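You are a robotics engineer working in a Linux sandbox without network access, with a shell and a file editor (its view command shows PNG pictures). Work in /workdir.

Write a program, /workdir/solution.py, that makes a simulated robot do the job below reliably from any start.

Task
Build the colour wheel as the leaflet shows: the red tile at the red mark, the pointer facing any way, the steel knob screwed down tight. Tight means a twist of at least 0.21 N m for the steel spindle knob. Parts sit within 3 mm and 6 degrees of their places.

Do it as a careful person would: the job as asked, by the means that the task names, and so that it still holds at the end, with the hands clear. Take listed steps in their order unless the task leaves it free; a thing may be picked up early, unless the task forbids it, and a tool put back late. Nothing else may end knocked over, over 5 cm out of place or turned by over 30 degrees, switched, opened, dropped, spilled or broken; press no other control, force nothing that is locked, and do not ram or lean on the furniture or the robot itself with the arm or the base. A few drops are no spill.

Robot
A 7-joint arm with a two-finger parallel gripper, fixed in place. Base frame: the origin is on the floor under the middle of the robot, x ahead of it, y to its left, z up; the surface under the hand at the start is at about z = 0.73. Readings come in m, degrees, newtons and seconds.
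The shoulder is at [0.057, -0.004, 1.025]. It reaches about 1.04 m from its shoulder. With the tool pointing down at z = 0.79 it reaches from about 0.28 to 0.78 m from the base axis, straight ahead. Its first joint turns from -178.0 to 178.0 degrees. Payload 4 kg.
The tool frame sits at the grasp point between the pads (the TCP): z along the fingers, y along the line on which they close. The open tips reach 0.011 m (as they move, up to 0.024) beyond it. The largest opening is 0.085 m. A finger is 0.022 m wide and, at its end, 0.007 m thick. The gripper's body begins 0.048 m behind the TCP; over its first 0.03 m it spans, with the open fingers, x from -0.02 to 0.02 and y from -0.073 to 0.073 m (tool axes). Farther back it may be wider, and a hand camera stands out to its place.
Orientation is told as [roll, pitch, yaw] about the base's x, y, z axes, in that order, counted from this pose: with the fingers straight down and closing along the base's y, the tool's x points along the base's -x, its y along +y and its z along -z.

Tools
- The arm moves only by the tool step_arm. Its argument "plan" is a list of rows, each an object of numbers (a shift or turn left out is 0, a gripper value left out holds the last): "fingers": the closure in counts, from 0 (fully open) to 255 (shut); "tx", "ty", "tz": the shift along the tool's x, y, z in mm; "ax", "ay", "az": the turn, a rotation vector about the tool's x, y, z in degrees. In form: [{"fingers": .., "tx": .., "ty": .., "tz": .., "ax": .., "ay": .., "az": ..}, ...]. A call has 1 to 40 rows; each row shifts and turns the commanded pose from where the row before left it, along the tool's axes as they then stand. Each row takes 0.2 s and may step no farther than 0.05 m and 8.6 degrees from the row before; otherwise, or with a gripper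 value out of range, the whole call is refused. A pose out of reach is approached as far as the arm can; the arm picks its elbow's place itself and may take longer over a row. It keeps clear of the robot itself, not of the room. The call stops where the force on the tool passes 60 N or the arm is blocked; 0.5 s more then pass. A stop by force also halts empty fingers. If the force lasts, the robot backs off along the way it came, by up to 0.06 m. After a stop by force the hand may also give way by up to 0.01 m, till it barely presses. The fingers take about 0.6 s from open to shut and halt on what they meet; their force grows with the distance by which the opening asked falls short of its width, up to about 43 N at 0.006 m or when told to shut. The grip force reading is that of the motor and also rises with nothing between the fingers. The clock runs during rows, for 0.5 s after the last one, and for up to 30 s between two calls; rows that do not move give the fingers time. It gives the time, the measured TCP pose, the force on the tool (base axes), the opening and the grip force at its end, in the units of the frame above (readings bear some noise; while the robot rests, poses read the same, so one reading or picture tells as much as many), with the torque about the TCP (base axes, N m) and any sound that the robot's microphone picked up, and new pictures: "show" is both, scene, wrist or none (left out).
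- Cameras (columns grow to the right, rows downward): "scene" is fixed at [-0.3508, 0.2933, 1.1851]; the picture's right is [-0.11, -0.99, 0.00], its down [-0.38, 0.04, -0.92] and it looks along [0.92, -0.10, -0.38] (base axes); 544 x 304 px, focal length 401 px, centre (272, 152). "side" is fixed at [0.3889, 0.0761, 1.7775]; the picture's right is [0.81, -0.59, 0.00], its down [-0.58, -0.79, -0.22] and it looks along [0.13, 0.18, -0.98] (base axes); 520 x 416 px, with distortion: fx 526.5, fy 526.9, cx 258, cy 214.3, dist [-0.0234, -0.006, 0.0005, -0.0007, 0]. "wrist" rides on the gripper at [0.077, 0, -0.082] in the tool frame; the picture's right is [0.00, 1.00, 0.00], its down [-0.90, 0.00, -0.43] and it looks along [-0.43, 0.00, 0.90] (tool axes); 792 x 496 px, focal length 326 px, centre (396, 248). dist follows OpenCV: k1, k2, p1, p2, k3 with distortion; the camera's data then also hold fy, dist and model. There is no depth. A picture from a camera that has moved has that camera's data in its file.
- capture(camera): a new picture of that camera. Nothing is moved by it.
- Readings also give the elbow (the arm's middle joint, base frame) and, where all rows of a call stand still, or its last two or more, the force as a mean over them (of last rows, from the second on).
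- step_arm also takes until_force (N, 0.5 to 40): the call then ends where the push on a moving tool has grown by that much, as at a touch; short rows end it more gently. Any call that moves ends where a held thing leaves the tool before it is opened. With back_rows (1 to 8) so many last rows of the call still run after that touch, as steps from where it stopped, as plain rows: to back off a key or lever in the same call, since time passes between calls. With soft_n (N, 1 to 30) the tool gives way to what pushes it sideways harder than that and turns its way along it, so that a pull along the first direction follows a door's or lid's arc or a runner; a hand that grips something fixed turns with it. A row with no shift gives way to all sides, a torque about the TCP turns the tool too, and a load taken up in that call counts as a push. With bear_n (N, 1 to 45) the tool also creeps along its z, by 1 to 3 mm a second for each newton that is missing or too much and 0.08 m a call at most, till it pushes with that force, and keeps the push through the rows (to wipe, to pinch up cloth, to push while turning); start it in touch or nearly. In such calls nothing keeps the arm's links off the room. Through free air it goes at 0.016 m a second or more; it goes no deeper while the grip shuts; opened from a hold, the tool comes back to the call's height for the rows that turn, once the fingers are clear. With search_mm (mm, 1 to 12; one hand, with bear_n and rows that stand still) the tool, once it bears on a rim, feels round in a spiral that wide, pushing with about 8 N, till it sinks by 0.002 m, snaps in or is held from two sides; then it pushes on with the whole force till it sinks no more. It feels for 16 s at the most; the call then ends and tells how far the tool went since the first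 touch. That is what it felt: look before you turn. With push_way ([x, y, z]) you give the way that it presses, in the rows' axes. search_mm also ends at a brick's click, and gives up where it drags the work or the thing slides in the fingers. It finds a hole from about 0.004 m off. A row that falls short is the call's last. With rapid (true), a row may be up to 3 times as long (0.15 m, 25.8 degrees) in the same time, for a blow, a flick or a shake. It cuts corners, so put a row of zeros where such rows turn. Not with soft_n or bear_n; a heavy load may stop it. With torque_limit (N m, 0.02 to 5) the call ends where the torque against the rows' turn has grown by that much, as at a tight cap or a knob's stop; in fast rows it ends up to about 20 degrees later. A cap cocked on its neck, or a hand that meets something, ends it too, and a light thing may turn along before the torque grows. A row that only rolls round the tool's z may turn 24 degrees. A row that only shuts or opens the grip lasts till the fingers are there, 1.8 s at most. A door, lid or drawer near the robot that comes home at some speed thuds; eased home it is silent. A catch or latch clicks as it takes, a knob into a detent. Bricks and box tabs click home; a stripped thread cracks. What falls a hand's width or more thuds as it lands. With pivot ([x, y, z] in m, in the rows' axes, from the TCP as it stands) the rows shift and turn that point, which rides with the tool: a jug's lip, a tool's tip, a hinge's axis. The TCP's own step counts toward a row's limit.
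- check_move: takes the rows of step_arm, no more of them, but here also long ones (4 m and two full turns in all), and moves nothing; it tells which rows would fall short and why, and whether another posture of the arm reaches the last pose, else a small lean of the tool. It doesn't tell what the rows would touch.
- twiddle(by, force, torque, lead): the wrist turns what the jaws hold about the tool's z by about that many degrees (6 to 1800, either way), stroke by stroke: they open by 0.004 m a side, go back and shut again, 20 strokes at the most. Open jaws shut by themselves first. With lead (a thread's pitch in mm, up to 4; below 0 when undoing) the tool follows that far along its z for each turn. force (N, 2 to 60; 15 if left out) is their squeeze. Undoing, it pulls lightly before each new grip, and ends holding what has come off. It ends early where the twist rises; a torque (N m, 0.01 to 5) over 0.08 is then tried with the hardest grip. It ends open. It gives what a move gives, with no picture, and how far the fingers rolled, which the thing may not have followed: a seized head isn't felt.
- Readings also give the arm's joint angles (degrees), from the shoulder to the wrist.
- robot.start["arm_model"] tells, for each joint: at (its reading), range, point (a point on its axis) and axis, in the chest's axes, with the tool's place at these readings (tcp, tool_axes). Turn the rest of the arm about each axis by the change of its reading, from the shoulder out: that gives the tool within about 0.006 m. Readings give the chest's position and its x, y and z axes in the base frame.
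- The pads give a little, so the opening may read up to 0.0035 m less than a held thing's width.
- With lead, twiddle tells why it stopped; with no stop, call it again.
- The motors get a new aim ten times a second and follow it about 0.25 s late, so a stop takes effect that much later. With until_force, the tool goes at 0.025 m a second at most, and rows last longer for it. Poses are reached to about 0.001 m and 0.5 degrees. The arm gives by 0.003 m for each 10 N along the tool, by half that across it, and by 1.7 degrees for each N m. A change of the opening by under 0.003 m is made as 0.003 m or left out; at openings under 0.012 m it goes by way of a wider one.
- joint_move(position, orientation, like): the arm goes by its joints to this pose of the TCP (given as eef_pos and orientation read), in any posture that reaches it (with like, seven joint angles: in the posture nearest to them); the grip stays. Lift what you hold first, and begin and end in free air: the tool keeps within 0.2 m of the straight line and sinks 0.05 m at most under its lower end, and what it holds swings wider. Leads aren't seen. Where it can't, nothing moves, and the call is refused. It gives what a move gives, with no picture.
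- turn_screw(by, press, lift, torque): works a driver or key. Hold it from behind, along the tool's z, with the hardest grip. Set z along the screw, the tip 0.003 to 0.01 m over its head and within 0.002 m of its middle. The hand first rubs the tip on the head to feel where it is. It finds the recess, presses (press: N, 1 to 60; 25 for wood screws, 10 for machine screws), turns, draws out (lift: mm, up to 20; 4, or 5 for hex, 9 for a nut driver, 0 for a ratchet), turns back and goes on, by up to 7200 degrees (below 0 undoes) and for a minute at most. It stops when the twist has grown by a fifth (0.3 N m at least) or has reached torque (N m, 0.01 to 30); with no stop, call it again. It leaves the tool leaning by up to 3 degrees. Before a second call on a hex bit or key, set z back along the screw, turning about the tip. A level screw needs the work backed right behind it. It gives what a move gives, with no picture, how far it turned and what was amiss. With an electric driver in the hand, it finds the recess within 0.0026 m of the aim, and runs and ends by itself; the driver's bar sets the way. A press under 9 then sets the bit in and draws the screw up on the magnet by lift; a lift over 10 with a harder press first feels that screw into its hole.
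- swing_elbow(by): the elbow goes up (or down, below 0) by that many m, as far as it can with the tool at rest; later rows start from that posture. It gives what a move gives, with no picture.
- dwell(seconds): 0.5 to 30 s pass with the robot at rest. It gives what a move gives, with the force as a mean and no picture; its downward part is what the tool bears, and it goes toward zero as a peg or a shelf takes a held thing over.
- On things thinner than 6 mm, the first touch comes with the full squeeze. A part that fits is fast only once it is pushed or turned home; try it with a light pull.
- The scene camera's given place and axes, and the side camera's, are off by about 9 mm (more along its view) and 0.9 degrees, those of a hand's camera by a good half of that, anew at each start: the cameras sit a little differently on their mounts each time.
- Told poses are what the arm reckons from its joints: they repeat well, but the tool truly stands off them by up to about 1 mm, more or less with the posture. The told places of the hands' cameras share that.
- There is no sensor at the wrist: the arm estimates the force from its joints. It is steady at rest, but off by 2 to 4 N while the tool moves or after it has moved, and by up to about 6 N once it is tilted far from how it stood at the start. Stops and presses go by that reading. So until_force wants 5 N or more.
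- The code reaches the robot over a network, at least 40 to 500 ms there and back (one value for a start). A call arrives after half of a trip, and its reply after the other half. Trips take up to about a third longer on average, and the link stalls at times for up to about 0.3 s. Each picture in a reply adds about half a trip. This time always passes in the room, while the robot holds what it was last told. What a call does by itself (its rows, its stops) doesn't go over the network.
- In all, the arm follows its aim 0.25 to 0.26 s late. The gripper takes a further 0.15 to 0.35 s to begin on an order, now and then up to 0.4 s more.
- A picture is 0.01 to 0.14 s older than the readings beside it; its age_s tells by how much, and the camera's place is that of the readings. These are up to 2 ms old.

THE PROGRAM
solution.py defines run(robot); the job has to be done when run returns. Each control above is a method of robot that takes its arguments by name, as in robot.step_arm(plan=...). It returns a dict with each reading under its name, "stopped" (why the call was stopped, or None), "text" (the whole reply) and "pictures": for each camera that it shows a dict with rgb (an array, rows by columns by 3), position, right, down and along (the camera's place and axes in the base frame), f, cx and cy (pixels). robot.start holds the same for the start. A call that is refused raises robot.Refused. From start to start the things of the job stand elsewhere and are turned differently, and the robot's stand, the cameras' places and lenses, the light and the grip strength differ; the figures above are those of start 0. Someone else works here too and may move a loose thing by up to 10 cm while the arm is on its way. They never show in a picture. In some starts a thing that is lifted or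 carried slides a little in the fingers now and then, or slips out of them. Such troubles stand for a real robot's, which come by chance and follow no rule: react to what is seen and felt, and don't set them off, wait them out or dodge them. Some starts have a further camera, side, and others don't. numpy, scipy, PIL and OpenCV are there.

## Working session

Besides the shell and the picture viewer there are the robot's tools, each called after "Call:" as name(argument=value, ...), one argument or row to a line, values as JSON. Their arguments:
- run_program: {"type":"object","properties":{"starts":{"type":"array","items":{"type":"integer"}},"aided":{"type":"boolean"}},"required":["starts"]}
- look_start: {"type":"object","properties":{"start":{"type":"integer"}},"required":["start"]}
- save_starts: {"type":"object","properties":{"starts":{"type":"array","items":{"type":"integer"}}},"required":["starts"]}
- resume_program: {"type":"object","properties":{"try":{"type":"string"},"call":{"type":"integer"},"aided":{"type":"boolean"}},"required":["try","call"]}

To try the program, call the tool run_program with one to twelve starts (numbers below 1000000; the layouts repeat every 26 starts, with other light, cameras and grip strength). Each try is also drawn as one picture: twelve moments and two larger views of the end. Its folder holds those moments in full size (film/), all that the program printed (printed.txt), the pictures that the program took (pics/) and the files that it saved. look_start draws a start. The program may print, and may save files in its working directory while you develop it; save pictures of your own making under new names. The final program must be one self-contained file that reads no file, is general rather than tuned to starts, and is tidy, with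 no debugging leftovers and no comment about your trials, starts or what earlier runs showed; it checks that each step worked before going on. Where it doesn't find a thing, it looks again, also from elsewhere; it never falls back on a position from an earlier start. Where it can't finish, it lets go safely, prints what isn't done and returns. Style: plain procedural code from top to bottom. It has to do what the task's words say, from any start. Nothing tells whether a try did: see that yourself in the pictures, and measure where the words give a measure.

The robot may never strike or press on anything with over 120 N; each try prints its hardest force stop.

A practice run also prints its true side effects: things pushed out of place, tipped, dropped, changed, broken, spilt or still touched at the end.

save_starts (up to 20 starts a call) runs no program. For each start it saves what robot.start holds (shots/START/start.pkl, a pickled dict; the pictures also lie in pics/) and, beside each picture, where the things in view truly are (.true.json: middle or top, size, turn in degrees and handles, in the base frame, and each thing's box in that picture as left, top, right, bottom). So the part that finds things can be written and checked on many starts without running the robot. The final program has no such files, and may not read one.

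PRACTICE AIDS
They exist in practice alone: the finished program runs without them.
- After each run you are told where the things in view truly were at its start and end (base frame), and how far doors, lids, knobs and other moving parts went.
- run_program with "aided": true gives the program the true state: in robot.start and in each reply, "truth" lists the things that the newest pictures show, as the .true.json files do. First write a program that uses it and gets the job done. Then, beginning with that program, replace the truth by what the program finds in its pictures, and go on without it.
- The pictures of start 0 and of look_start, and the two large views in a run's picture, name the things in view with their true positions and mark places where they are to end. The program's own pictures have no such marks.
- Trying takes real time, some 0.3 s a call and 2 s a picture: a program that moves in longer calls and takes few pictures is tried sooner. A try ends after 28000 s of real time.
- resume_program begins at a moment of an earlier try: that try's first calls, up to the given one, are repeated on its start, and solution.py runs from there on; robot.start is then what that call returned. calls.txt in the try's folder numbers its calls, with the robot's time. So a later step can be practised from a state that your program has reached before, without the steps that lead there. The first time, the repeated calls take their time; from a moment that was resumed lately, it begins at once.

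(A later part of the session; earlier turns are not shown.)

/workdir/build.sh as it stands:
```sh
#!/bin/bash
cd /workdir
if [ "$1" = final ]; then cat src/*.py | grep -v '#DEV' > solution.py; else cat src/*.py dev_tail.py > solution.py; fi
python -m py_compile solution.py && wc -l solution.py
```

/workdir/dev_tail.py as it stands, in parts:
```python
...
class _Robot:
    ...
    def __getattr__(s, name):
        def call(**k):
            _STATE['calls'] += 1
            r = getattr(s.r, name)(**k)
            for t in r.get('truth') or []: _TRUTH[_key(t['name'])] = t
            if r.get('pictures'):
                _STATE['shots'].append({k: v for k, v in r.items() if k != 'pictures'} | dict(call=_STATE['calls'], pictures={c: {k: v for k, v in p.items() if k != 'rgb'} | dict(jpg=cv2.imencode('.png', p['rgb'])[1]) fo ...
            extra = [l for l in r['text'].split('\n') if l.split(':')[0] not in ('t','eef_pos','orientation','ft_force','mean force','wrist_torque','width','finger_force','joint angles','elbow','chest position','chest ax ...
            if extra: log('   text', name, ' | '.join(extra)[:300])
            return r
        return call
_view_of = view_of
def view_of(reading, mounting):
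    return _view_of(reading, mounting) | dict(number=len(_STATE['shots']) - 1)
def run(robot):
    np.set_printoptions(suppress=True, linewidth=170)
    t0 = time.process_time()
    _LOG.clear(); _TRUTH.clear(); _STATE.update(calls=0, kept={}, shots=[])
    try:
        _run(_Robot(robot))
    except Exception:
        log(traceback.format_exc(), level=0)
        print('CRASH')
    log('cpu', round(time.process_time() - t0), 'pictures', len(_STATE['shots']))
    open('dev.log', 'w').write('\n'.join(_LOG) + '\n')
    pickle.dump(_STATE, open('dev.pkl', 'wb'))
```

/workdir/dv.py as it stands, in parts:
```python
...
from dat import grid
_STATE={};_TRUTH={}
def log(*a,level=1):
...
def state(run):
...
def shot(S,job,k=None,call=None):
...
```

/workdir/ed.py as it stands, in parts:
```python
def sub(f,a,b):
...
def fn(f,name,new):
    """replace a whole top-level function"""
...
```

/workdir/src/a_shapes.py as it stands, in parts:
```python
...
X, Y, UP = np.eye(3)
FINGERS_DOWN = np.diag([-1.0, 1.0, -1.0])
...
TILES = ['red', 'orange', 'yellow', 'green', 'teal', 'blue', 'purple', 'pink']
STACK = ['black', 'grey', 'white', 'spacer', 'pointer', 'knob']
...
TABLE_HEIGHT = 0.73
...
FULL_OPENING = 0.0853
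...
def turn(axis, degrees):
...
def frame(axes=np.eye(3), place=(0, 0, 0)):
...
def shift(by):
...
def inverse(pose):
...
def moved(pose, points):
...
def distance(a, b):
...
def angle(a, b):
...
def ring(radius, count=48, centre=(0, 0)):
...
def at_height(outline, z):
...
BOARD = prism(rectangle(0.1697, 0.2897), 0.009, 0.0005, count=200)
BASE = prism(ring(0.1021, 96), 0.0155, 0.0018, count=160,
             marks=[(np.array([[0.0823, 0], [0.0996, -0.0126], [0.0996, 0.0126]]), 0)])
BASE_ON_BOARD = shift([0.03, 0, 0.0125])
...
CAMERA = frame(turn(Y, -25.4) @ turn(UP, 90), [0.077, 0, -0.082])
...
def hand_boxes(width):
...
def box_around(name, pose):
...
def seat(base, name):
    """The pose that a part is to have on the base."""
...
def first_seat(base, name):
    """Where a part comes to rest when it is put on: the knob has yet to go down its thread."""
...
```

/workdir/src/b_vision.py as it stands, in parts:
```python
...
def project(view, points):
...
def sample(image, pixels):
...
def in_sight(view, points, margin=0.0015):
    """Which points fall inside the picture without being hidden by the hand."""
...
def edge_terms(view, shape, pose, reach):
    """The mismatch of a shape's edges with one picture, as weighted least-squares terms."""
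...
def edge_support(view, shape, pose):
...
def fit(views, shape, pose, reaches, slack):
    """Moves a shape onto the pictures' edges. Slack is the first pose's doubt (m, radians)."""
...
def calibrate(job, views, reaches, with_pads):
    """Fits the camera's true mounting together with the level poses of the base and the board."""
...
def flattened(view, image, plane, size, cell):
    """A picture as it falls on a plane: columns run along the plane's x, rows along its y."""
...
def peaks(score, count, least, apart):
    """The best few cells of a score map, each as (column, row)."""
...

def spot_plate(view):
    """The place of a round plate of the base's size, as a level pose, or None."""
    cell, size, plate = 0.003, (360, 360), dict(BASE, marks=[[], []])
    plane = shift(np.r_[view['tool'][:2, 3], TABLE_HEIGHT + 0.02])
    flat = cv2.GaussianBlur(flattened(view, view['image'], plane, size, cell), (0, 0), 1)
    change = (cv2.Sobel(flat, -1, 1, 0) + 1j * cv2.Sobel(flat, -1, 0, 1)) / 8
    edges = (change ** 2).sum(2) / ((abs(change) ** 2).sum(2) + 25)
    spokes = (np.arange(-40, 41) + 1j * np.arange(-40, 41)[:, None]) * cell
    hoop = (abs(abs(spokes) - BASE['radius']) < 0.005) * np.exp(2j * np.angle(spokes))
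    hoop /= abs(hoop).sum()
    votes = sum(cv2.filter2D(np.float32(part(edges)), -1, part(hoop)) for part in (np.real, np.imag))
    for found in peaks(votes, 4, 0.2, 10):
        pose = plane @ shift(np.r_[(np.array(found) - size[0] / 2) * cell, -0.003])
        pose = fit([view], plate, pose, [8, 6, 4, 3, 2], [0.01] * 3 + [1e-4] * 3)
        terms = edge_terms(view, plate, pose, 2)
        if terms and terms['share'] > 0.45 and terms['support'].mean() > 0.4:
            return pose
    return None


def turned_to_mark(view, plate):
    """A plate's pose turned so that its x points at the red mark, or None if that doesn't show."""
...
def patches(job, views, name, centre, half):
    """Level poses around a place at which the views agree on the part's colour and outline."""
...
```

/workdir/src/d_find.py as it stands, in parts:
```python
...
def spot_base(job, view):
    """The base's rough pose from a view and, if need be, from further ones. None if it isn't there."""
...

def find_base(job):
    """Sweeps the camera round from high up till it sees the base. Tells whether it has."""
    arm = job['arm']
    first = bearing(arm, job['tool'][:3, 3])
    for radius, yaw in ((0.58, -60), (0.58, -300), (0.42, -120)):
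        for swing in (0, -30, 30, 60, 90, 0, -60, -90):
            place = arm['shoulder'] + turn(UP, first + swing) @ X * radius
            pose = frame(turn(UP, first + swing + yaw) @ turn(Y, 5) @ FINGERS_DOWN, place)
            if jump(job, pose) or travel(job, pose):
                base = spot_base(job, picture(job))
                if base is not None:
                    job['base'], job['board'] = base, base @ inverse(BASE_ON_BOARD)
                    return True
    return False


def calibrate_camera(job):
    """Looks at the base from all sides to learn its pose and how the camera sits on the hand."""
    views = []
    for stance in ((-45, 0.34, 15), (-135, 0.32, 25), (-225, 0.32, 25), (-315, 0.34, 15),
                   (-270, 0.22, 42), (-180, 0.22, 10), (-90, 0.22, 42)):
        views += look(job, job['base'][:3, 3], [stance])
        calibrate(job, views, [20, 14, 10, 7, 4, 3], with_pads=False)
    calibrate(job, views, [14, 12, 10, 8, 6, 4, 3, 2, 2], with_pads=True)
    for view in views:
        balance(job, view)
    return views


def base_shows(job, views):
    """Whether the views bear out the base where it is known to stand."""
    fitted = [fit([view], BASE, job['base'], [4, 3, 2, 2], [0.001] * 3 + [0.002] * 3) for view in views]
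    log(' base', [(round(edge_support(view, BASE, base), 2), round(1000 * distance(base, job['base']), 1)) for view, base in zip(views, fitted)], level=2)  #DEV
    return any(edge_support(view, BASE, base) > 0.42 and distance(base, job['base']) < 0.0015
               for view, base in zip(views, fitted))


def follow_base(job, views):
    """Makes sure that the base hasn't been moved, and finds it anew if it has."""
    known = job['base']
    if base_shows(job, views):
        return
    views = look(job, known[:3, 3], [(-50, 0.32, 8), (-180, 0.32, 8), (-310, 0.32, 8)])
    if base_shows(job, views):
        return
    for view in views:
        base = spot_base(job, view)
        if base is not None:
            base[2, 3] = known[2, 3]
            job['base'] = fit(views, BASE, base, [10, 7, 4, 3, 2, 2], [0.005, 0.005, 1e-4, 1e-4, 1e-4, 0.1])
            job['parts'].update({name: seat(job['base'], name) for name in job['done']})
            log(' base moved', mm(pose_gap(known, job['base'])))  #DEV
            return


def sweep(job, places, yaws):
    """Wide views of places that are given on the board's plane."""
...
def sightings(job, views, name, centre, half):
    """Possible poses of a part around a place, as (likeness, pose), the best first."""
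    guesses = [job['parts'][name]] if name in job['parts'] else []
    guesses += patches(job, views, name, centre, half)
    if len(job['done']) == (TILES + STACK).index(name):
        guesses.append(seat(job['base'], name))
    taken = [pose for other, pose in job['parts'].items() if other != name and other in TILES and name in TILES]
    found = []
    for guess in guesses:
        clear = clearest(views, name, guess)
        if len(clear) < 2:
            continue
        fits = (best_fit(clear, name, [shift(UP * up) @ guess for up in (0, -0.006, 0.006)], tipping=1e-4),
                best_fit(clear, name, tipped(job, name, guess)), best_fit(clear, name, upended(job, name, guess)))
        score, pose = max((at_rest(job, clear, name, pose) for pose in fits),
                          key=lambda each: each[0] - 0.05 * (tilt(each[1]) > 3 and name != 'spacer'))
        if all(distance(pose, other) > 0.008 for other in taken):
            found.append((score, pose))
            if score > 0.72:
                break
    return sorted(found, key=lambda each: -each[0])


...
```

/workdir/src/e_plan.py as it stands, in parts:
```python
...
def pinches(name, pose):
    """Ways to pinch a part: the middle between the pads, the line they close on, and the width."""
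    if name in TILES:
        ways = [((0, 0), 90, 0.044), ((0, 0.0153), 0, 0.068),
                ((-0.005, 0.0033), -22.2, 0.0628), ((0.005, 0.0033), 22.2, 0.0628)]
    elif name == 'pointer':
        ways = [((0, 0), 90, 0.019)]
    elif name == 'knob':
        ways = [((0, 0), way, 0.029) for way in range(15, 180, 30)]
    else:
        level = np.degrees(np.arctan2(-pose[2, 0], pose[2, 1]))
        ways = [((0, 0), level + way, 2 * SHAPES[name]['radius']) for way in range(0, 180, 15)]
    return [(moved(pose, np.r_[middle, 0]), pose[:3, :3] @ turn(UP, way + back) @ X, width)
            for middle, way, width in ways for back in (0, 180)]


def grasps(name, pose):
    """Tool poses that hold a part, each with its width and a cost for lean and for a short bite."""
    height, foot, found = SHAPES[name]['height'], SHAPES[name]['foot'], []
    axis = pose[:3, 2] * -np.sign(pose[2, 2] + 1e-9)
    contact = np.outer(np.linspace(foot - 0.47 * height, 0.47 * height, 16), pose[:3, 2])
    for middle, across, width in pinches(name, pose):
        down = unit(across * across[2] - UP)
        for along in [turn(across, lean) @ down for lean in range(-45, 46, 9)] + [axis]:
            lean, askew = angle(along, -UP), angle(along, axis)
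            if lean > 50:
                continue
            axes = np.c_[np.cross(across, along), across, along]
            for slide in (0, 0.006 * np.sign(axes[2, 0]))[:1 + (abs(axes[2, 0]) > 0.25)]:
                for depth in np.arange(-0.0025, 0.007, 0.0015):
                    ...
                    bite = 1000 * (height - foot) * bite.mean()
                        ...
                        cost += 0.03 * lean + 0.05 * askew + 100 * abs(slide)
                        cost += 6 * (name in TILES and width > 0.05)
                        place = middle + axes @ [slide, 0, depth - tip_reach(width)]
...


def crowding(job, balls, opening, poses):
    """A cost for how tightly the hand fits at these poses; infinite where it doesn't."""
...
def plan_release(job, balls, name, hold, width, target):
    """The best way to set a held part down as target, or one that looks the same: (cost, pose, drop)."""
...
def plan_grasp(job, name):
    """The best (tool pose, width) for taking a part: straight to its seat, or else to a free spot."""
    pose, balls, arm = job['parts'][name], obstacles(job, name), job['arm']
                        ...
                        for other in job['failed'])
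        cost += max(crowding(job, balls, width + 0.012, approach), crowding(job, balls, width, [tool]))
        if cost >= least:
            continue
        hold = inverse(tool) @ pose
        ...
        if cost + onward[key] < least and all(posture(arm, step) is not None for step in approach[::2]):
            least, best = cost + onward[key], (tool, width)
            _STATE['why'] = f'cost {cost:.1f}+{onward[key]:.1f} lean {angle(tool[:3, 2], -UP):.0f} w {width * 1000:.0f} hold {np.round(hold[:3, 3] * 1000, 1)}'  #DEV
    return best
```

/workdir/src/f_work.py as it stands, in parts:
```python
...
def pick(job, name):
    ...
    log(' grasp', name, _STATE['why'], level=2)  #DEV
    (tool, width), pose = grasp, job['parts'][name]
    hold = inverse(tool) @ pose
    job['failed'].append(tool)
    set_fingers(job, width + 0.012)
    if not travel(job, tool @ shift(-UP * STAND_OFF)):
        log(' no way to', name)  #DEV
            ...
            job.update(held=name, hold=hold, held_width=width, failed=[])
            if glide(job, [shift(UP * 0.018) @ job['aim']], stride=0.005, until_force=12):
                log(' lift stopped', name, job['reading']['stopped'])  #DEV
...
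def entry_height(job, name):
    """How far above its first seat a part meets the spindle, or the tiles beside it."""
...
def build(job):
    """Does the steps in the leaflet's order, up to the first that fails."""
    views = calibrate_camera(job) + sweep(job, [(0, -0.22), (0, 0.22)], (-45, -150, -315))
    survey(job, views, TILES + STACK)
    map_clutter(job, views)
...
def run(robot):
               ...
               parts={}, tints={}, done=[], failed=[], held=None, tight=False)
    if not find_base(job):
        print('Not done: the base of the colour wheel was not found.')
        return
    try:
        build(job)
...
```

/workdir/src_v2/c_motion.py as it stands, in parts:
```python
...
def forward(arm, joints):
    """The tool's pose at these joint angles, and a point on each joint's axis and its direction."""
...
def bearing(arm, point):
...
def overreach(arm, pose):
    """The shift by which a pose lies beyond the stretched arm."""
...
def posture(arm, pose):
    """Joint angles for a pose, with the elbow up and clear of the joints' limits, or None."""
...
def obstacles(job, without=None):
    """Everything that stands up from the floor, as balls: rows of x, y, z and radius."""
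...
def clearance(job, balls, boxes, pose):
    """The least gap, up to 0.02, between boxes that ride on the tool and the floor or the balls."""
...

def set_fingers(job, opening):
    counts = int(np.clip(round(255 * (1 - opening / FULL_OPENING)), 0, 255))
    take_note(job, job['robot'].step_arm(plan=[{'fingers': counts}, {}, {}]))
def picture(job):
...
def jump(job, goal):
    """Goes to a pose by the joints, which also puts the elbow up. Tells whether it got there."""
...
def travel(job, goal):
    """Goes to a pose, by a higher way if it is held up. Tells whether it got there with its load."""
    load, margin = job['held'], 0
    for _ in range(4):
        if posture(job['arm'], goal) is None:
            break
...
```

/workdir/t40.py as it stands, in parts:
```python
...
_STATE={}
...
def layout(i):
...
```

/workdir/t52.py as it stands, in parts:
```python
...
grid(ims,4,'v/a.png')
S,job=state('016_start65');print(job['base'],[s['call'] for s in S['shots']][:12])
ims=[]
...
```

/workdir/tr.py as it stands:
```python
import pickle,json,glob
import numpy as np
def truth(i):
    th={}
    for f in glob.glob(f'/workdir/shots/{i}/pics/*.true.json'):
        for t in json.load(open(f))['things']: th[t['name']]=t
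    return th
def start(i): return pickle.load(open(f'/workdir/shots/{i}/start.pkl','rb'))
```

View /workdir/v/a.png

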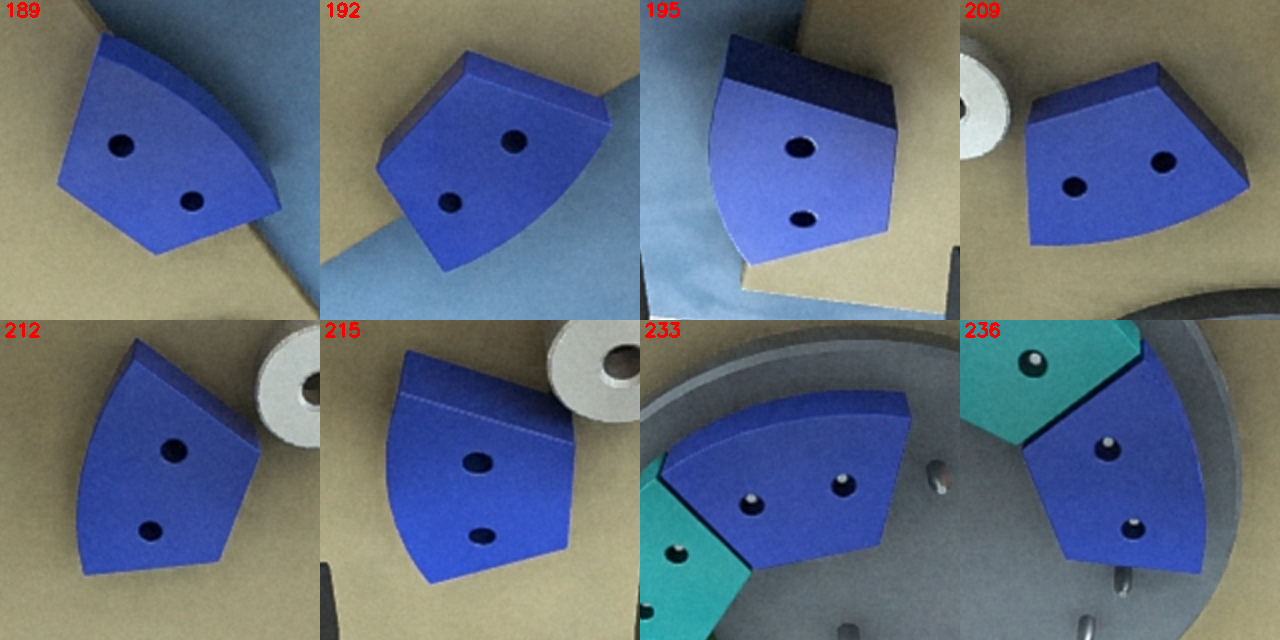

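View /workdir/v/b.png

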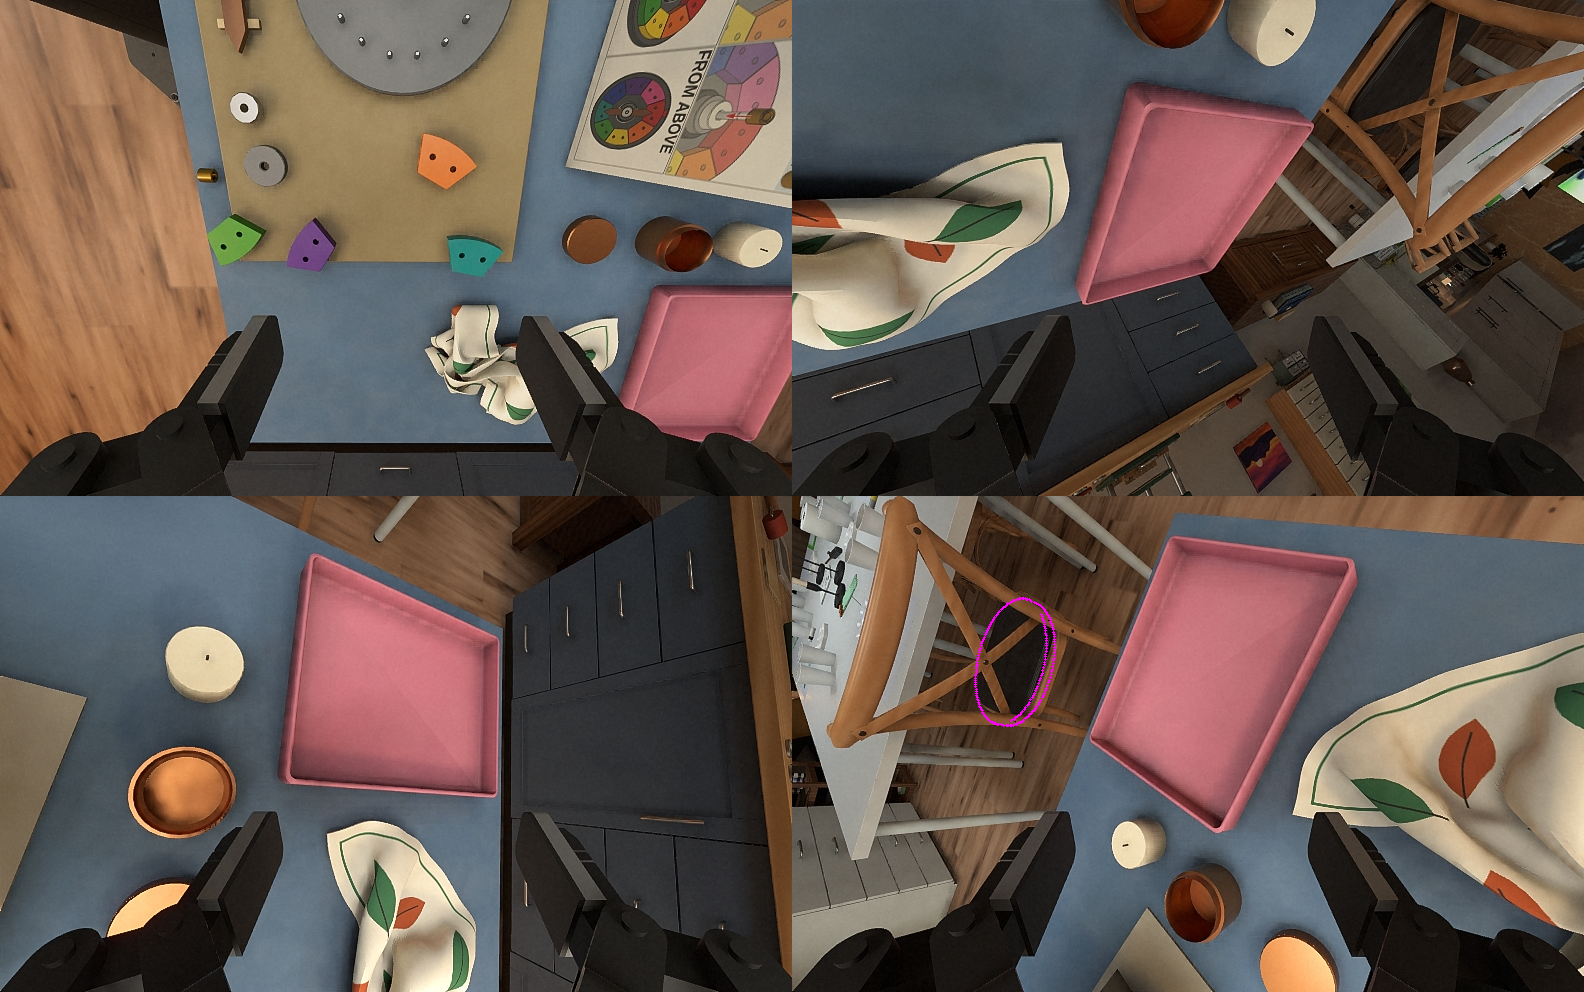

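```bash
cd /workdir && cat > t53.py <<'E'
from dv import *
def cands(view):
    cell, size, plate = 0.003, (360, 360), dict(BASE, marks=[[], []])
    plane = shift(np.r_[view['tool'][:2, 3], TABLE_HEIGHT + 0.02])
    flat = cv2.GaussianBlur(flattened(view, view['image'], plane, size, cell), (0, 0), 1)
    change = (cv2.Sobel(flat, -1, 1, 0) + 1j * cv2.Sobel(flat, -1, 0, 1)) / 8
    edges = (change ** 2).sum(2) / ((abs(change) ** 2).sum(2) + 25)
    spokes = (np.arange(-40, 41) + 1j * np.arange(-40, 41)[:, None]) * cell
    hoop = (abs(abs(spokes) - BASE['radius']) < 0.005) * np.exp(2j * np.angle(spokes))
    hoop /= abs(hoop).sum()
    votes = sum(cv2.filter2D(np.float32(part(edges)), -1, part(hoop)) for part in (np.real, np.imag))
    for found in peaks(votes, 4, 0.2, 10):
        pose = plane @ shift(np.r_[(np.array(found) - size[0] / 2) * cell, -0.003])
        pose = fit([view], plate, pose, [8, 6, 4, 3, 2], [0.01] * 3 + [1e-4] * 3)
        terms = edge_terms(view, plate, pose, 2)
        if terms and terms['share'] > 0.3:
            w=[]
            for r,z in ((.096,.00775),(.125,-.00775)):
                pts=moved(pose,at_height(ring(r,90),z));pts=pts[in_sight(view,pts)]
                if len(pts)<5: w+=[9,9];continue
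                c=sample(view['image'],project(view,pts))[:,0];x=(c[:,0]-c[:,2])/(c.sum(1)/1.5+1)
                w+=[np.median(x),np.subtract(*np.percentile(x,[80,20]))]
            yield pose,terms['share'],terms['support'].mean(),w
G=[];B=[]
for d in sorted(glob.glob('runs/01[356]*/dev.pkl')):
    r=d.split('/')[1];S,job=state(r)
    if r=='016_start65': job['base']=frame(place=[.481,.297,.747])
    j=dict(job,mounting=CAMERA)
    first=S['kept']['survey'][1][0]
    for k in list(range(0,first+14,1))+list(range(30,len(S['shots']),12)):
        v=shot(S,j,k=k)
        for p,sh,su,w in cands(v):
            (G if distance(p,job['base'])<.02 else B).append([k<first,sh,su]+w)
            if k<first: print(r,k,distance(p,job['base'])<.02,np.round([sh,su]+w,2)) if su>.3 else 0
G=np.array(G);B=np.array(B);G=G[G[:,1]>.45]
print(len(G));print(np.percentile(G,[0,2,10,50,90,98,100],axis=0).round(2));B=B[B[:,2]>.35];print(B[np.argsort(-B[:,2])][:15].round(2))
E
python t53.py; grep -B3 -A8 'joint 6 at its end' runs/016_start66/dev.log | cut -c1-170 | head -30
```

```text
013_start0 0 False [0.85 0.31 0.19 0.03 0.17 0.47]
013_start0 2 True [ 1.    0.75 -0.09  0.01  0.12  0.03]
013_start19 0 True [ 0.31  0.44 -0.01  0.02  0.21  0.01]
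013_start19 1 True [ 1.    0.83 -0.02  0.01  0.2   0.01]
013_start23 2 False [ 0.64  0.32  0.01  0.33 -0.07  0.34]
013_start23 2 False [ 0.59  0.31 -0.15  0.16 -0.15  0.19]
013_start23 3 True [1.   0.6  0.   0.01 0.19 0.01]
013_start23 3 False [ 0.42  0.33 -0.18  0.21  0.2   0.38]
013_start8 0 True [ 0.94  0.85 -0.06  0.01  0.16  0.01]
013_start8 0 False [0.74 0.47 0.01 0.12 0.01 0.23]
015_start11 0 False [ 0.86  0.36 -0.09  0.25  0.    0.43]
015_start11 1 False [0.58 0.36 0.29 0.11 0.27 0.06]
015_start11 2 True [ 1.    0.81 -0.04  0.01  0.19  0.02]
015_start11 2 False [0.65 0.35 0.02 0.01 0.03 0.28]
015_start19 0 True [ 0.31  0.43 -0.01  0.02  0.21  0.01]
015_start19 1 True [ 1.    0.84 -0.02  0.01  0.2   0.01]
016_start11 0 False [ 0.85  0.37 -0.04  0.24 -0.02  0.42]
016_start11 0 False [ 1.    0.3   0.03  0.27 -0.2   0.27]
016_start11 1 False [0.58 0.36 0.29 0.1  0.26 0.06]
016_start11 1 False [1.   0.3  0.3  0.06 0.26 0.5 ]
016_start11 2 True [ 1.    0.82 -0.04  0.01  0.19  0.02]
016_start11 2 False [0.65 0.34 0.02 0.01 0.03 0.28]
016_start53 0 True [ 1.    0.79 -0.1   0.01  0.11  0.02]
016_start53 0 False [ 1.    0.31 -0.03  0.34 -0.03  0.4 ]
016_start53 0 False [ 0.75  0.4  -0.03  0.07 -0.03  0.25]
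016_start53 0 False [ 0.87  0.31 -0.02  0.46 -0.03  0.26]
016_start57 0 True [ 1.    0.71 -0.06  0.01  0.15  0.02]
016_start57 0 False [0.49 0.4  0.   0.02 0.   0.  ]
016_start57 0 False [ 0.48  0.36 -0.01  0.02  0.    0.02]
016_start58 0 False [ 0.87  0.36  0.42  0.2  -0.12  0.45]
016_start58 0 True [0.65 0.53 0.04 0.01 0.25 0.02]
016_start58 0 False [ 0.92  0.37  0.43  0.44 -0.12  0.49]
016_start58 0 False [0.91 0.33 0.4  0.59 0.26 0.59]
016_start58 1 True [1.   0.78 0.04 0.01 0.26 0.02]
016_start62 0 False [ 0.4   0.34 -0.12  0.12  0.24  0.1 ]
016_start62 2 True [ 0.82  0.7  -0.04  0.01  0.17  0.02]
016_start62 2 False [0.84 0.39 0.02 0.1  0.02 0.35]
016_start62 2 False [ 0.89  0.37  0.02  0.46 -0.12  0.25]
016_start64 0 False [ 0.59  0.33  0.36  0.09 -0.2   0.02]
016_start64 0 False [ 0.46  0.35  0.37  0.07 -0.07  0.58]
016_start64 1 True [ 1.    0.8  -0.04  0.01  0.17  0.01]
016_start64 1 False [ 0.78  0.36  0.01  0.02 -0.16  0.22]
016_start64 1 False [0.75 0.31 0.   0.23 0.   0.38]
016_start65 0 False [ 0.73  0.35  0.1   0.02 -0.14  0.24]
016_start65 0 False [ 0.67  0.45  0.27  0.03 -0.09  0.45]
016_start65 0 False [0.68 0.34 0.27 0.03 0.09 0.42]
016_start65 0 False [ 0.95  0.33  0.1   0.32 -0.12  0.39]
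016_start66 0 False [0.55 0.32 0.22 0.14 0.22 0.17]
016_start66 1 False [0.51 0.32 0.28 0.02 0.29 0.04]
016_start66 2 True [ 1.    0.75 -0.03  0.01  0.16  0.02]
016_start66 2 False [ 0.86  0.31  0.    0.05 -0.    0.21]
016_start67 0 True [0.67 0.62 0.02 0.   0.23 0.01]
016_start70 2 True [ 1.    0.75 -0.01  0.01  0.2   0.02]
016_start74 0 True [ 1.    0.73 -0.08  0.01  0.11  0.02]
016_start74 0 False [ 0.83  0.34 -0.02  0.2  -0.02  0.02]
016_start74 0 False [ 1.    0.4  -0.02  0.11 -0.02  0.3 ]
016_start76 0 False [0.51 0.33 0.09 0.13 0.09 0.15]
016_start76 1 False [ 0.56  0.33 -0.13  0.02 -0.13  0.37]
016_start76 2 False [ 0.71  0.33 -0.06  0.26 -0.22  0.39]
016_start76 2 True [ 0.55  0.53 -0.07  0.04  0.12  0.01]
016_start76 2 False [ 0.93  0.35 -0.16  0.27 -0.02  0.33]
016_start76 3 True [ 1.    0.69 -0.08  0.01  0.13  0.02]
016_start76 3 False [ 0.83  0.35 -0.03  0.08 -0.08  0.22]
338
[[ 0.    0.46  0.13 -0.11  0.    0.07  0.01]
 [ 0.    0.5   0.2  -0.1   0.01  0.11  0.01]
 [ 0.    0.61  0.29 -0.08  0.01  0.12  0.01]
 [ 0.    0.94  0.58 -0.02  0.02  0.17  0.02]
 [ 0.    1.    0.86  0.09  0.59  0.23  0.11]
 [ 1.    1.    0.91  0.21  0.81  0.26  0.42]
 [ 1.    1.    0.94  0.65  1.09  0.27  0.74]]
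[[ 0.    0.64  0.57 -0.04  0.66  0.17  0.16]
 [ 0.    0.9   0.57  0.09  0.91  0.17  0.14]
 [ 0.    0.64  0.55 -0.14  0.66  0.17  0.16]
 [ 0.    0.91  0.54  0.09  1.07  0.18  0.07]
 [ 0.    0.32  0.54  0.06  0.35  0.05  0.01]
 [ 0.    1.    0.53  0.13  0.21  0.36  0.18]
 [ 0.    0.76  0.52 -0.04  0.81  0.2   0.13]
 [ 0.    0.86  0.52  0.04  0.15  0.04  0.25]
 [ 0.    0.65  0.51  0.05  0.06  0.04  0.24]
 [ 0.    0.64  0.51  0.01  0.42  0.    0.18]
 [ 0.    0.63  0.51  0.05  0.06  0.05  0.24]
 [ 0.    0.56  0.5   0.13  0.02  0.06  0.39]
 [ 0.    0.89  0.5   0.04  0.16  0.04  0.25]
 [ 0.    0.76  0.5   0.01  0.22  0.02  0.27]
 [ 0.    0.87  0.5   0.11  0.89  0.2   0.41]]
2 [373]   settle [0.5 0.9 0.8 0.1 0.2 0.2]
2 [376]  grip spacer 0.0156 26.9 [0.1, 0.1, -0.3] [-0.4  0.1 -0.7  0.1  0.2  0.2]
2 [377]   route level 0.873 joints [-16.  63. -41.  70.  45.  79.  11.] want [ -7.  72.   0.  56. -63.  95. 133.]
1 [378]    text step_arm out of reach, approached as far as the arm can: row 14 (row 14: joint 6 at its end (1 is at the shoulder); short by 0.007 m and 3.0 degrees)
1 [378]   rebase None [ -24.6 -134.4   12.3  -57.7   37.9   -6.9] [-0.8, -0.2, -0.9]
1 [378]   travel stopped out of reach
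2 [378]   route level 0.874 joints [ -9.  76. -35.  23.   7. 117.  58.] want [ -7.  72.   0.  56. -63.  95. 133.]
1 [379]    text step_arm out of reach, approached as far as the arm can: row 5 (row 5: joint 6 at its end (1 is at the shoulder); short by 0.011 m and 7.0 degrees)
1 [379]   rebase None [ -24.4 -123.6   11.   -52.1   34.7   -2.4] [-0.7, 0.6, -2.4]
1 [379]   travel stopped out of reach
2 [379]   route level 0.874 joints [ -8.  76. -28.  23.  -2. 117.  66.] want [ -7.  72.   0.  56. -63.  95. 133.]
2 [381]  hold spacer 0.7 [ 0.2 -0.  -0.   0.   0.   0. ] 0.72 [-0.8 -0.  -1.3  0.   0.   0. ] true ([0.3, -1.0, 0.0], 179)
2 [381]  base spacer [-0.1 -0.2 -0.2] 0.49 drop 0.007
2 [382]   settle [ 0.3  0.2  0.3 -0.   0.1  0.1]
2 [383]  enter spacer False [-0.1  0.1 34.2 -0.   0.1  0.1] [-0.3, -0.2, -0.4]
2 [384]  insert spacer False [ 0.5 -0.6  7.1 -0.   0.1  0.1] [-2.0, -0.6, -1.2]
```

```bash
cd /workdir && cp -r src src_v3 && python - <<'E'
from ed import *
# A: plate check
sub('b',"""def spot_plate(view):
    \"\"\"The place of a round plate of the base's size, as a level pose, or None.\"\"\"
""","""def grey_on_tan(view, plate):
    \"\"\"Whether a plate's rim is, most of the way round, as much cooler than its surround as the base's is.\"\"\"
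    rings = [moved(plate, at_height(ring(radius), side * BASE['height'] / 2))
             for radius, side in ((0.096, 1), (0.125, -1))]
    rim, around = (sample(view['image'], project(view, points))[:, 0] for points in rings)
    warmer = np.log((around + 1) / (rim + 1)) @ [1, 0, -1]
    seen = in_sight(view, rings[0]) & in_sight(view, rings[1])
    return (seen & (abs(warmer - 0.4) < 0.2)).sum() > max(10, 0.55 * seen.sum())


def spot_plate(view):
    \"\"\"The place of a round plate of the base's size and colour, as a level pose, or None.\"\"\"
""")
sub('b',"if terms and terms['share'] > 0.45 and terms['support'].mean() > 0.4:","if terms and terms['share'] > 0.45 and terms['support'].mean() > 0.35 and grey_on_tan(view, pose):")
sub('b',"for found in peaks(votes, 4, 0.2, 10):","for found in peaks(votes, 6, 0.2, 10):")
# verification of the base
s=open('src/d_find.py').read()
import re
a=s.index('def find_base');b=s.index('def calibrate_camera');c=s.index('def base_shows');d=s.index('def follow_base')
find=s[a:b];s=s[:a]+s[b:d]+'''def find_base(job):
    """Sweeps the camera round from high up till it sees the base. Returns close views of it, or None."""
    arm, unknown = job['arm'], {key: job[key] for key in ('base', 'board', 'mounting', 'gain')}
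    first = bearing(arm, job['tool'][:3, 3])
    for radius, yaw in ((0.58, -60), (0.58, -300), (0.42, -120)):
        for swing in (0, -30, 30, 60, 90, 0, -60, -90):
            place = arm['shoulder'] + turn(UP, first + swing) @ X * radius
            pose = frame(turn(UP, first + swing + yaw) @ turn(Y, 5) @ FINGERS_DOWN, place)
            base = spot_base(job, picture(job)) if jump(job, pose) or travel(job, pose) else None
            if base is not None:
                job['base'], job['board'] = base, base @ inverse(BASE_ON_BOARD)
                views = calibrate_camera(job)
                log(' calibrated', [np.round([edge_support(v, s, job[k]) for v in views], 2) for s, k in ((BASE, 'base'), (BOARD, 'board'))], level=2)  #DEV
                if sum(base_shows(job, [view]) for view in views) >= 4:
                    return views
                job.update(unknown)
    return None


'''+s[d:]
open('src/d_find.py','w').write(s)
sub('d',"""    calibrate(job, views, [14, 12, 10, 8, 6, 4, 3, 2, 2], with_pads=True)
""","""    calibrate(job, views, [14, 12, 10, 8, 6, 4, 3, 2, 2], with_pads=bool(views))
""")
sub('f',"""    views = calibrate_camera(job) + sweep(job, [(0, -0.22), (0, 0.22)], (-45, -150, -315))
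""","""    views = find_base(job)
    if views is None:
        print('The base of the colour wheel was not found.')
        return
    views += sweep(job, [(0, -0.22), (0, 0.22)], (-45, -150, -315))
""")
sub('f',"""    if not find_base(job):
        print('Not done: the base of the colour wheel was not found.')
        return
""","")
# B: no views
sub('d',"""    guesses += patches(job, views, name, centre, half)
""","""    guesses += patches(job, views, name, centre, half) if views else []
""")
# C: low route
fn('c','route','''
def at_level(arm, pose, level):
    """A pose brought to that height, and drawn in as far as it lies beyond the stretched arm."""
    pose = shift(UP * (level - pose[2, 3])) @ pose
    return shift(-overreach(arm, pose)) @ pose


def route(job, goal, margin):
    """Poses that lead to a goal over what is in the way. A load stays as low as the margin allows."""
    arm, start, balls = job['arm'], job['aim'], obstacles(job)
    boxes = hand_boxes(job['reading']['width'])
    if job['held']:
        boxes = np.vstack([boxes, box_around(job['held'], job['hold'])])
    first, last = np.array(job['reading']['joint angles']), posture(arm, goal)
    count = 2 + int(max(distance(start, goal) / 0.03, abs(last - first).max() / 7))
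    line = [start] + [frame(forward(arm, first + share * (last - first))[0][:3, :3],
                            start[:3, 3] + share * (goal - start)[:3, 3])
                      for share in np.arange(1, count) / count] + [goal]
    levels = np.array([pose[2, 3] for pose in line])
    if job['held']:
        levels[1:-1] = levels.min()
    for k, pose in enumerate(line):
        for levels[k] in levels[k] + np.arange(0, 0.3, 0.008):
            if clearance(job, balls, boxes, shift(-UP * margin) @ at_level(arm, pose, levels[k])) > 0.015:
                break
    apart = abs(np.subtract.outer(range(count + 1), range(count + 1)))
    levels = (levels - 0.028 * np.maximum(0, apart - 1)).max(1)
    log('  route level', np.int32(levels * 1000), 'joints', np.round(first), 'want', np.round(last), level=2)  #DEV
    way = [at_level(arm, pose, level) for pose, level in zip(line, levels)]
    return way[:1] * 2 + way[1:] + way[-1:] * 2 + [goal]
''')
sub('c',"""        for levels[k] in levels[k] + np.arange(0, 0.3, 0.008):
            if clearance(job, balls, boxes, shift(-UP * margin) @ at_level(arm, pose, levels[k])) > 0.015:
                break
""","""        for level in levels[k] + np.arange(0, 0.3, 0.008):
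            if clearance(job, balls, boxes, shift(-UP * margin) @ at_level(arm, pose, level)) > 0.015:
                break
        levels[k] = level
""")
sub('c',"""    for _ in range(4):
        if posture(job['arm'], goal) is None:""","""    for _ in range(6):
        if posture(job['arm'], goal) is None:""")
# D: more pinches, narrower opening
sub('e',"ways = [((0, 0), 90, 0.019)]","ways = [((x, 0), 90, 0.019) for x in (0, -0.018, 0.018, -0.036, 0.036)]")
sub('e',"cost += 6 * (name in TILES and width > 0.05)","cost += 5.5 * (name in TILES and width > 0.05) + 60 * np.linalg.norm(middle - pose[:3, 3])")
sub('e','''The best (tool pose, width) for taking''','''The best (tool pose, width, opening) for taking''')
sub('e',"""        cost += max(crowding(job, balls, width + 0.012, approach), crowding(job, balls, width, [tool]))
        if cost >= least:
""","""        tightness, opening = crowding(job, balls, width + 0.012, approach), width + 0.012
        if tightness > 4:
            tightness, opening = min((tightness, opening), (4 + crowding(job, balls, width + 0.005, approach), width + 0.005))
        cost += max(tightness, crowding(job, balls, width, [tool]))
        if cost >= least:
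""")
sub('e',"least, best = cost + onward[key], (tool, width)","least, best = cost + onward[key], (tool, width, opening)")
sub('e',"w {width * 1000:.0f}","w {width * 1000:.0f}/{opening * 1000:.0f}")
sub('f',"(tool, width), pose = grasp","(tool, width, opening), pose = grasp")
sub('f',"""    set_fingers(job, width + 0.012)
    if not travel""","""    set_fingers(job, opening)
    if not travel""")
sub('f',"""        set_fingers(job, width + 0.012)
    log(' pick""","""        set_fingers(job, opening)
    log(' pick""")
sub('f',"shift(UP * 0.018) @ job['aim']], stride=0.005","shift(UP * 0.022) @ job['aim']], stride=0.005")
E
cat > t54.py <<'E'
from dv import *
n=0;ok=0
for d in sorted(glob.glob('runs/01[356]*/dev.pkl')):
    r=d.split('/')[1];S,job=state(r)
    if r=='016_start65': job['base']=frame(place=[.481,.297,.747])
    j=dict(job,mounting=CAMERA);first=S['kept']['survey'][1][0];out=''
    for k in list(range(0,first+7,1))+list(range(30,len(S['shots']),16)):
        v=shot(S,j,k=k);p=spot_plate(v)
        out+=(' ' if k in(first,30) else '')+('-' if p is None else '+' if distance(p,job['base'])<.02 else f'X{distance(p,job["base"])*1000:.0f}')
    print(r,out)
S,_=state('016_start11');job=dict(S['kept']['nograsp'][0]);t=time.time();print(plan_grasp(job,'pointer') is not None,_STATE,time.time()-t)
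E
python t54.py
```

```text
013_start0 --+ +++++++ ------
013_start19 -+ +++++++ -------++++
013_start23 ---+ +++++++ +-+---+-+-+----+
013_start8 + +++++++ --------+
015_start11 --+ +++++++ +--+--
015_start19 -+ +++++++ +-----
016_start11 --+ +++++++ +-----
016_start53 + +++++++ -----
016_start57 + +++++++ -----
016_start58 ++ ++++--- -----
016_start62 --+ +++++++ -----
016_start64 -+ ++++++- -----
016_start65 - ------- -
016_start66 --+ ++++--+ +----
016_start67 + +++++++ -----
016_start70 --+ ++++--- -+----
016_start74 + ++++--- ------
016_start76 --++ ++++-++ ------Traceback (most recent call last):
  File "/workdir/t54.py", line 11, in <module>
    S,_=state('016_start11');job=dict(S['kept']['nograsp'][0]);t=time.time();print(plan_grasp(job,'pointer') is not None,_STATE,time.time()-t)
                                                                                                                         ^^^^^^
NameError: name '_STATE' is not defined
```

```bash
cd /workdir && sed -i 's/^_STATE={};_TRUTH={}$/STATE=_STATE={};_TRUTH={}/' dv.py && cat > t54.py <<'E'
from dv import *
for d in sorted(glob.glob('runs/016*/dev.pkl')):
    r=d.split('/')[1];S,job=state(r);out=''
    if r in('016_start65','016_start11'):continue
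    for k in (-2,-1):
        v=shot(S,job,k=k);p=spot_plate(v);q=None if p is None else turned_to_mark(v,p)
        out+=('- ' if p is None else f'{distance(p,job["base"])*1000:.0f}/{q is not None and round(angle(q[:3,0],job["base"][:3,0]))} ')
    print(r,out)
S,_=state('016_start11');job=dict(S['kept']['nograsp'][0]);t=time.time();print(plan_grasp(job,'pointer') is not None,STATE,time.time()-t)
E
python t54.py
```

```text
016_start53 - - 
016_start57 - - 
016_start58 - - 
016_start62 0/1 1/1 
016_start64 - - 
016_start66 - 1/1 
016_start67 - - 
016_start70 - - 
016_start74 0/1 0/1 
016_start76 - - 
True {'why': 'cost 10.3+0.0 lean 0 w 19/24 hold [36.   0.  22.6]'} 1.7212963104248047
```

```bash
cd /workdir && cat > t55.py <<'E'
from dv import *
for d in sorted(glob.glob('runs/016*/dev.pkl')):
    r=d.split('/')[1];S,job=state(r);out=''
    if r in('016_start65','016_start11'):continue
    for k in (-2,-1):
        view=shot(S,job,k=k)
        cell, size, plate = 0.003, (360, 360), dict(BASE, marks=[[], []])
        plane = shift(np.r_[view['tool'][:2, 3], TABLE_HEIGHT + 0.02])
        flat = cv2.GaussianBlur(flattened(view, view['image'], plane, size, cell), (0, 0), 1)
        change = (cv2.Sobel(flat, -1, 1, 0) + 1j * cv2.Sobel(flat, -1, 0, 1)) / 8
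        edges = (change ** 2).sum(2) / ((abs(change) ** 2).sum(2) + 25)
        spokes = (np.arange(-40, 41) + 1j * np.arange(-40, 41)[:, None]) * cell
        hoop = (abs(abs(spokes) - BASE['radius']) < 0.005) * np.exp(2j * np.angle(spokes))
        hoop /= abs(hoop).sum()
        votes = sum(cv2.filter2D(np.float32(part(edges)), -1, part(hoop)) for part in (np.real, np.imag))
        found=peaks(votes, 6, 0.2, 10)[0]
        p0 = plane @ shift(np.r_[(np.array(found) - size[0] / 2) * cell, -0.003])
        pose = fit([view], plate, p0, [8, 6, 4, 3, 2], [0.01] * 3 + [1e-4] * 3)
        p2 = fit([view], plate, p0, [8, 6, 4, 3, 2], [0.01] * 2 + [1e-4] * 4)
        out+=f"{(p0-job['base'])[:3,3]*1000//1} {(pose-job['base'])[:3,3]*1000//1} {edge_support(view,plate,pose):.2f} {grey_on_tan(view,pose)} {(p2-job['base'])[:3,3]*1000//1} {edge_support(view,plate,p2):.2f} {grey_on_tan(view,p2)}| "
    print(r[4:],out)
E
python t55.py; python t43.py 016 2>&1 | tail -20
```

```text
start53 [0. 0. 0.] [-1.  0. -1.] 0.88 False [-1.  0.  0.] 0.86 False| [0. 1. 0.] [-1.  0. -1.] 0.90 False [-1.  0.  0.] 0.88 False| 
start57 [-2. -3.  0.] [-2. -2. -4.] 0.64 False [-1. -1.  0.] 0.73 False| [0. 0. 0.] [-1. -1. -1.] 0.76 False [-1. -1.  0.] 0.76 False| 
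start58 [ 1. -2.  0.] [ 0. -1. -1.] 0.78 False [ 0. -1.  0.] 0.80 False| [-1.  1.  0.] [ 0. -1.  0.] 0.75 False [ 0. -1.  0.] 0.75 False| 
start62 [-1. -2.  0.] [-1.  0.  0.] 0.88 True [-1.  0.  0.] 0.88 True| [-1.  2.  0.] [-1.  0.  0.] 0.86 True [-1.  0.  0.] 0.86 False| 
start64 [ 0. -1.  0.] [-1.  0. -1.] 0.75 False [0. 0. 0.] 0.77 False| [-2.  1.  0.] [-1.  0.  0.] 0.78 False [-1.  0.  0.] 0.78 False| 
start66 [ 0. -2.  0.] [ 0. -1.  0.] 0.79 False [ 0. -1.  0.] 0.80 False| [-1.  2.  0.] [0. 0. 0.] 0.81 True [ 0. -1.  0.] 0.81 True| 
start67 [-2. -1.  0.] [-2.  0. -3.] 0.66 False [-1. -1.  0.] 0.82 False| [-1.  0.  0.] [ 0. -1.  0.] 0.78 False [ 0. -1.  0.] 0.78 False| 
start70 [-1.  0.  1.] [-1.  0.  0.] 0.83 False [-1.  0.  1.] 0.84 False| [-2.  0.  1.] [0. 0. 0.] 0.84 False [0. 0. 1.] 0.85 False| 
start74 [ 0.  0. -1.] [ 0. -1.  0.] 0.89 True [ 0. -1. -1.] 0.89 True| [ 0.  1. -1.] [-1.  0. -1.] 0.92 True [-1.  0. -1.] 0.92 True| 
start76 [ 1. -1.  0.] [-1.  0. -1.] 0.87 False [-1.  0. -1.] 0.86 False| [-2.  1.  0.] [-2.  0. -3.] 0.60 False [-1.  0. -1.] 0.80 False| 
016_start74 teal wheel tile 154 -> 157 t 562.6 [-52.  41.   0.] hand dist before 0.101 after 0.066
016_start76 blue wheel tile 195 -> 203 t 616.7 [124. -94.   0.] hand dist before 0.066 after 0.295
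```

```bash
cd /workdir && python - <<'E'
from ed import *
sub('b',"""        if terms and terms['share'] > 0.45 and terms['support'].mean() > 0.35 and grey_on_tan(view, pose):
""","""        if terms and terms['share'] > 0.45 and terms['support'].mean() > (0.35 if grey_on_tan(view, pose) else 0.62):
""")
s=open('dev_tail.py').read()
s=s.replace("""            r = getattr(s.r, name)(**k)
""","""            drop = _DROP.pop('now', None) if name == 'step_arm' else None
            if drop:
                row = int(_RNG.integers(0, max(1, len(k['plan']) - 2)))
                plan = [dict(p) for p in k['plan'][:row + 3]]
                plan[row]['fingers'] = int(max(0, 255 * (1 - (drop[1] + 0.012) / FULL_OPENING)))
                s.r.step_arm(plan=plan)
                r = s.r.step_arm(plan=[{'fingers': 255}, {}, {}, {}])
                r['stopped'] = 'the held thing left the tool'
                _STATE['calls'] += 1
                log('INJECT', drop[0], row, '/', len(k['plan']), r['eef_pos'], r['width'])
            else:
                r = getattr(s.r, name)(**k)
""")
s=s.replace("_view_of = view_of\n","""_DROP = {}
_RNG = np.random.default_rng()
_RATE = float(open_rate)
_route = route
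def route(job, goal, margin):
    name = job['held']
    if name and name not in _DROP:
        _DROP[name] = True
        if _RNG.random() < _RATE * (1 if name in STACK else 0.35): _DROP['now'] = (name, job['held_width'])
    return _route(job, goal, margin)
_view_of = view_of
""").replace("float(open_rate)","0.0").replace("_LOG.clear();","_LOG.clear(); _DROP.clear();")
open('dev_tail.py','w').write(s)
E
sed -i 's/^_RATE = .*/_RATE = 0.6/' dev_tail.py; ./build.sh; python t54.py; cat > t56.py <<'E'
from t40 import *
import t40
for f in sorted(glob.glob('src/f_*.py')): exec(open(f).read())
def log(*a,**k): print(*a[:2])
for i in (11,13):
  job=layout(i);arm=job['arm']
  for n in TILES+STACK:
    if n in ('red','teal','black','spacer','pointer','knob') and n in job['parts']:
        tool,width,op=plan_grasp(job,n);hold=inverse(tool)@job['parts'][n]
        start=shift(UP*.022)@tool
        job.update(held=n,hold=hold,held_width=width,aim=start,reading={'width':width,'joint angles':posture(arm,start)})
        c,pose,drop=plan_release(job,obstacles(job),n,hold,width,first_seat(job['base'],n))
        goal=shift(UP*(entry_height(job,n)+.014))@pose@inverse(hold);t=time.time()
        print(n,start[2,3].round(3),goal[2,3].round(3),end=' ');route(job,goal,0);job['held']=None
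    job['parts'][n]=seat(job['base'],n)
E
python t56.py
```

```text
1543 solution.py
016_start53 0/1 0/1 
016_start57 4/1 1/1 
016_start58 0/1 0/1 
016_start62 0/1 1/1 
016_start64 1/1 0/7 
016_start66 0/1 1/1 
016_start67 3/19 0/1 
016_start70 1/19 1/15 
016_start74 0/1 0/1 
016_start76 0/1 - 
True {'why': 'cost 10.3+0.0 lean 0 w 19/24 hold [36.   0.  22.6]'} 1.8362560272216797
red 0.788 0.812 teal 0.788 0.811 black 0.781 0.869 spacer 0.782 0.862 pointer 0.792 0.871 knob 0.792 0.879 red 0.788 0.812 teal 0.788 0.812 black 0.785 0.871 spacer 0.782 0.862 pointer 0.792 0.871 knob 0.792 0.879 
```

```bash
cd /workdir && sed -i "s/route(job,goal,0);job/print([int(1000*p[2,3]) for p in route(job,goal,0)],round(time.time()-t,2));job/" t56.py && python t56.py
```

```text
red 0.788 0.812 [812, 812, 820, 820, 820, 820, 820, 836, 836, 836, 836, 835, 835, 835, 811] 0.03
teal 0.788 0.811 [811, 811, 811, 811, 803, 803, 803, 811, 811, 811, 811, 811, 827, 843, 843, 843, 851, 851, 851, 859, 859, 859, 843, 843, 843, 810] 0.11
black 0.781 0.869 [797, 797, 805, 805, 805, 805, 805, 789, 805, 821, 821, 821, 849, 877, 885, 885, 885, 885, 885, 869] 0.07
spacer 0.782 0.862 [789, 789, 789, 789, 789, 789, 797, 797, 797, 797, 805, 805, 825, 853, 853, 853, 853, 861, 861, 869, 869, 869, 870, 870, 870, 870, 862] 0.19
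pointer 0.792 0.871 [791, 791, 791, 791, 791, 815, 815, 815, 815, 815, 815, 823, 843, 871, 871, 879, 879, 879, 871, 871, 863, 871, 871, 879, 879, 879, 879, 879, 879, 879, 879, 871] 0.24
knob 0.792 0.879 [792, 792, 792, 800, 824, 836, 864, 864, 880, 886, 886, 886, 886, 878] 0.07
red 0.788 0.812 [804, 804, 812, 812, 820, 820, 820, 828, 836, 836, 836, 836, 836, 811] 0.03
teal 0.788 0.812 [804, 804, 804, 804, 804, 804, 804, 804, 820, 828, 828, 828, 836, 836, 836, 836, 836, 836, 836, 836, 811] 0.07
black 0.785 0.871 [785, 785, 785, 785, 793, 793, 793, 793, 793, 793, 793, 809, 817, 817, 817, 817, 817, 845, 873, 881, 881, 881, 881, 881, 881, 881, 871] 0.08
spacer 0.782 0.862 [789, 789, 789, 789, 789, 789, 797, 805, 805, 805, 805, 805, 805, 805, 805, 797, 797, 797, 813, 813, 813, 821, 821, 821, 821, 821, 845, 861, 869, 877, 877, 877, 877, 877, 862] 0.13
pointer 0.792 0.871 [791, 791, 791, 791, 791, 807, 815, 815, 815, 815, 815, 815, 835, 863, 871, 879, 879, 879, 879, 871, 871, 863, 871, 879, 879, 879, 879, 879, 879, 879, 879, 879, 871] 0.22
knob 0.792 0.879 [792, 792, 792, 792, 800, 824, 824, 836, 864, 872, 888, 888, 888, 888, 888, 878] 0.08
```

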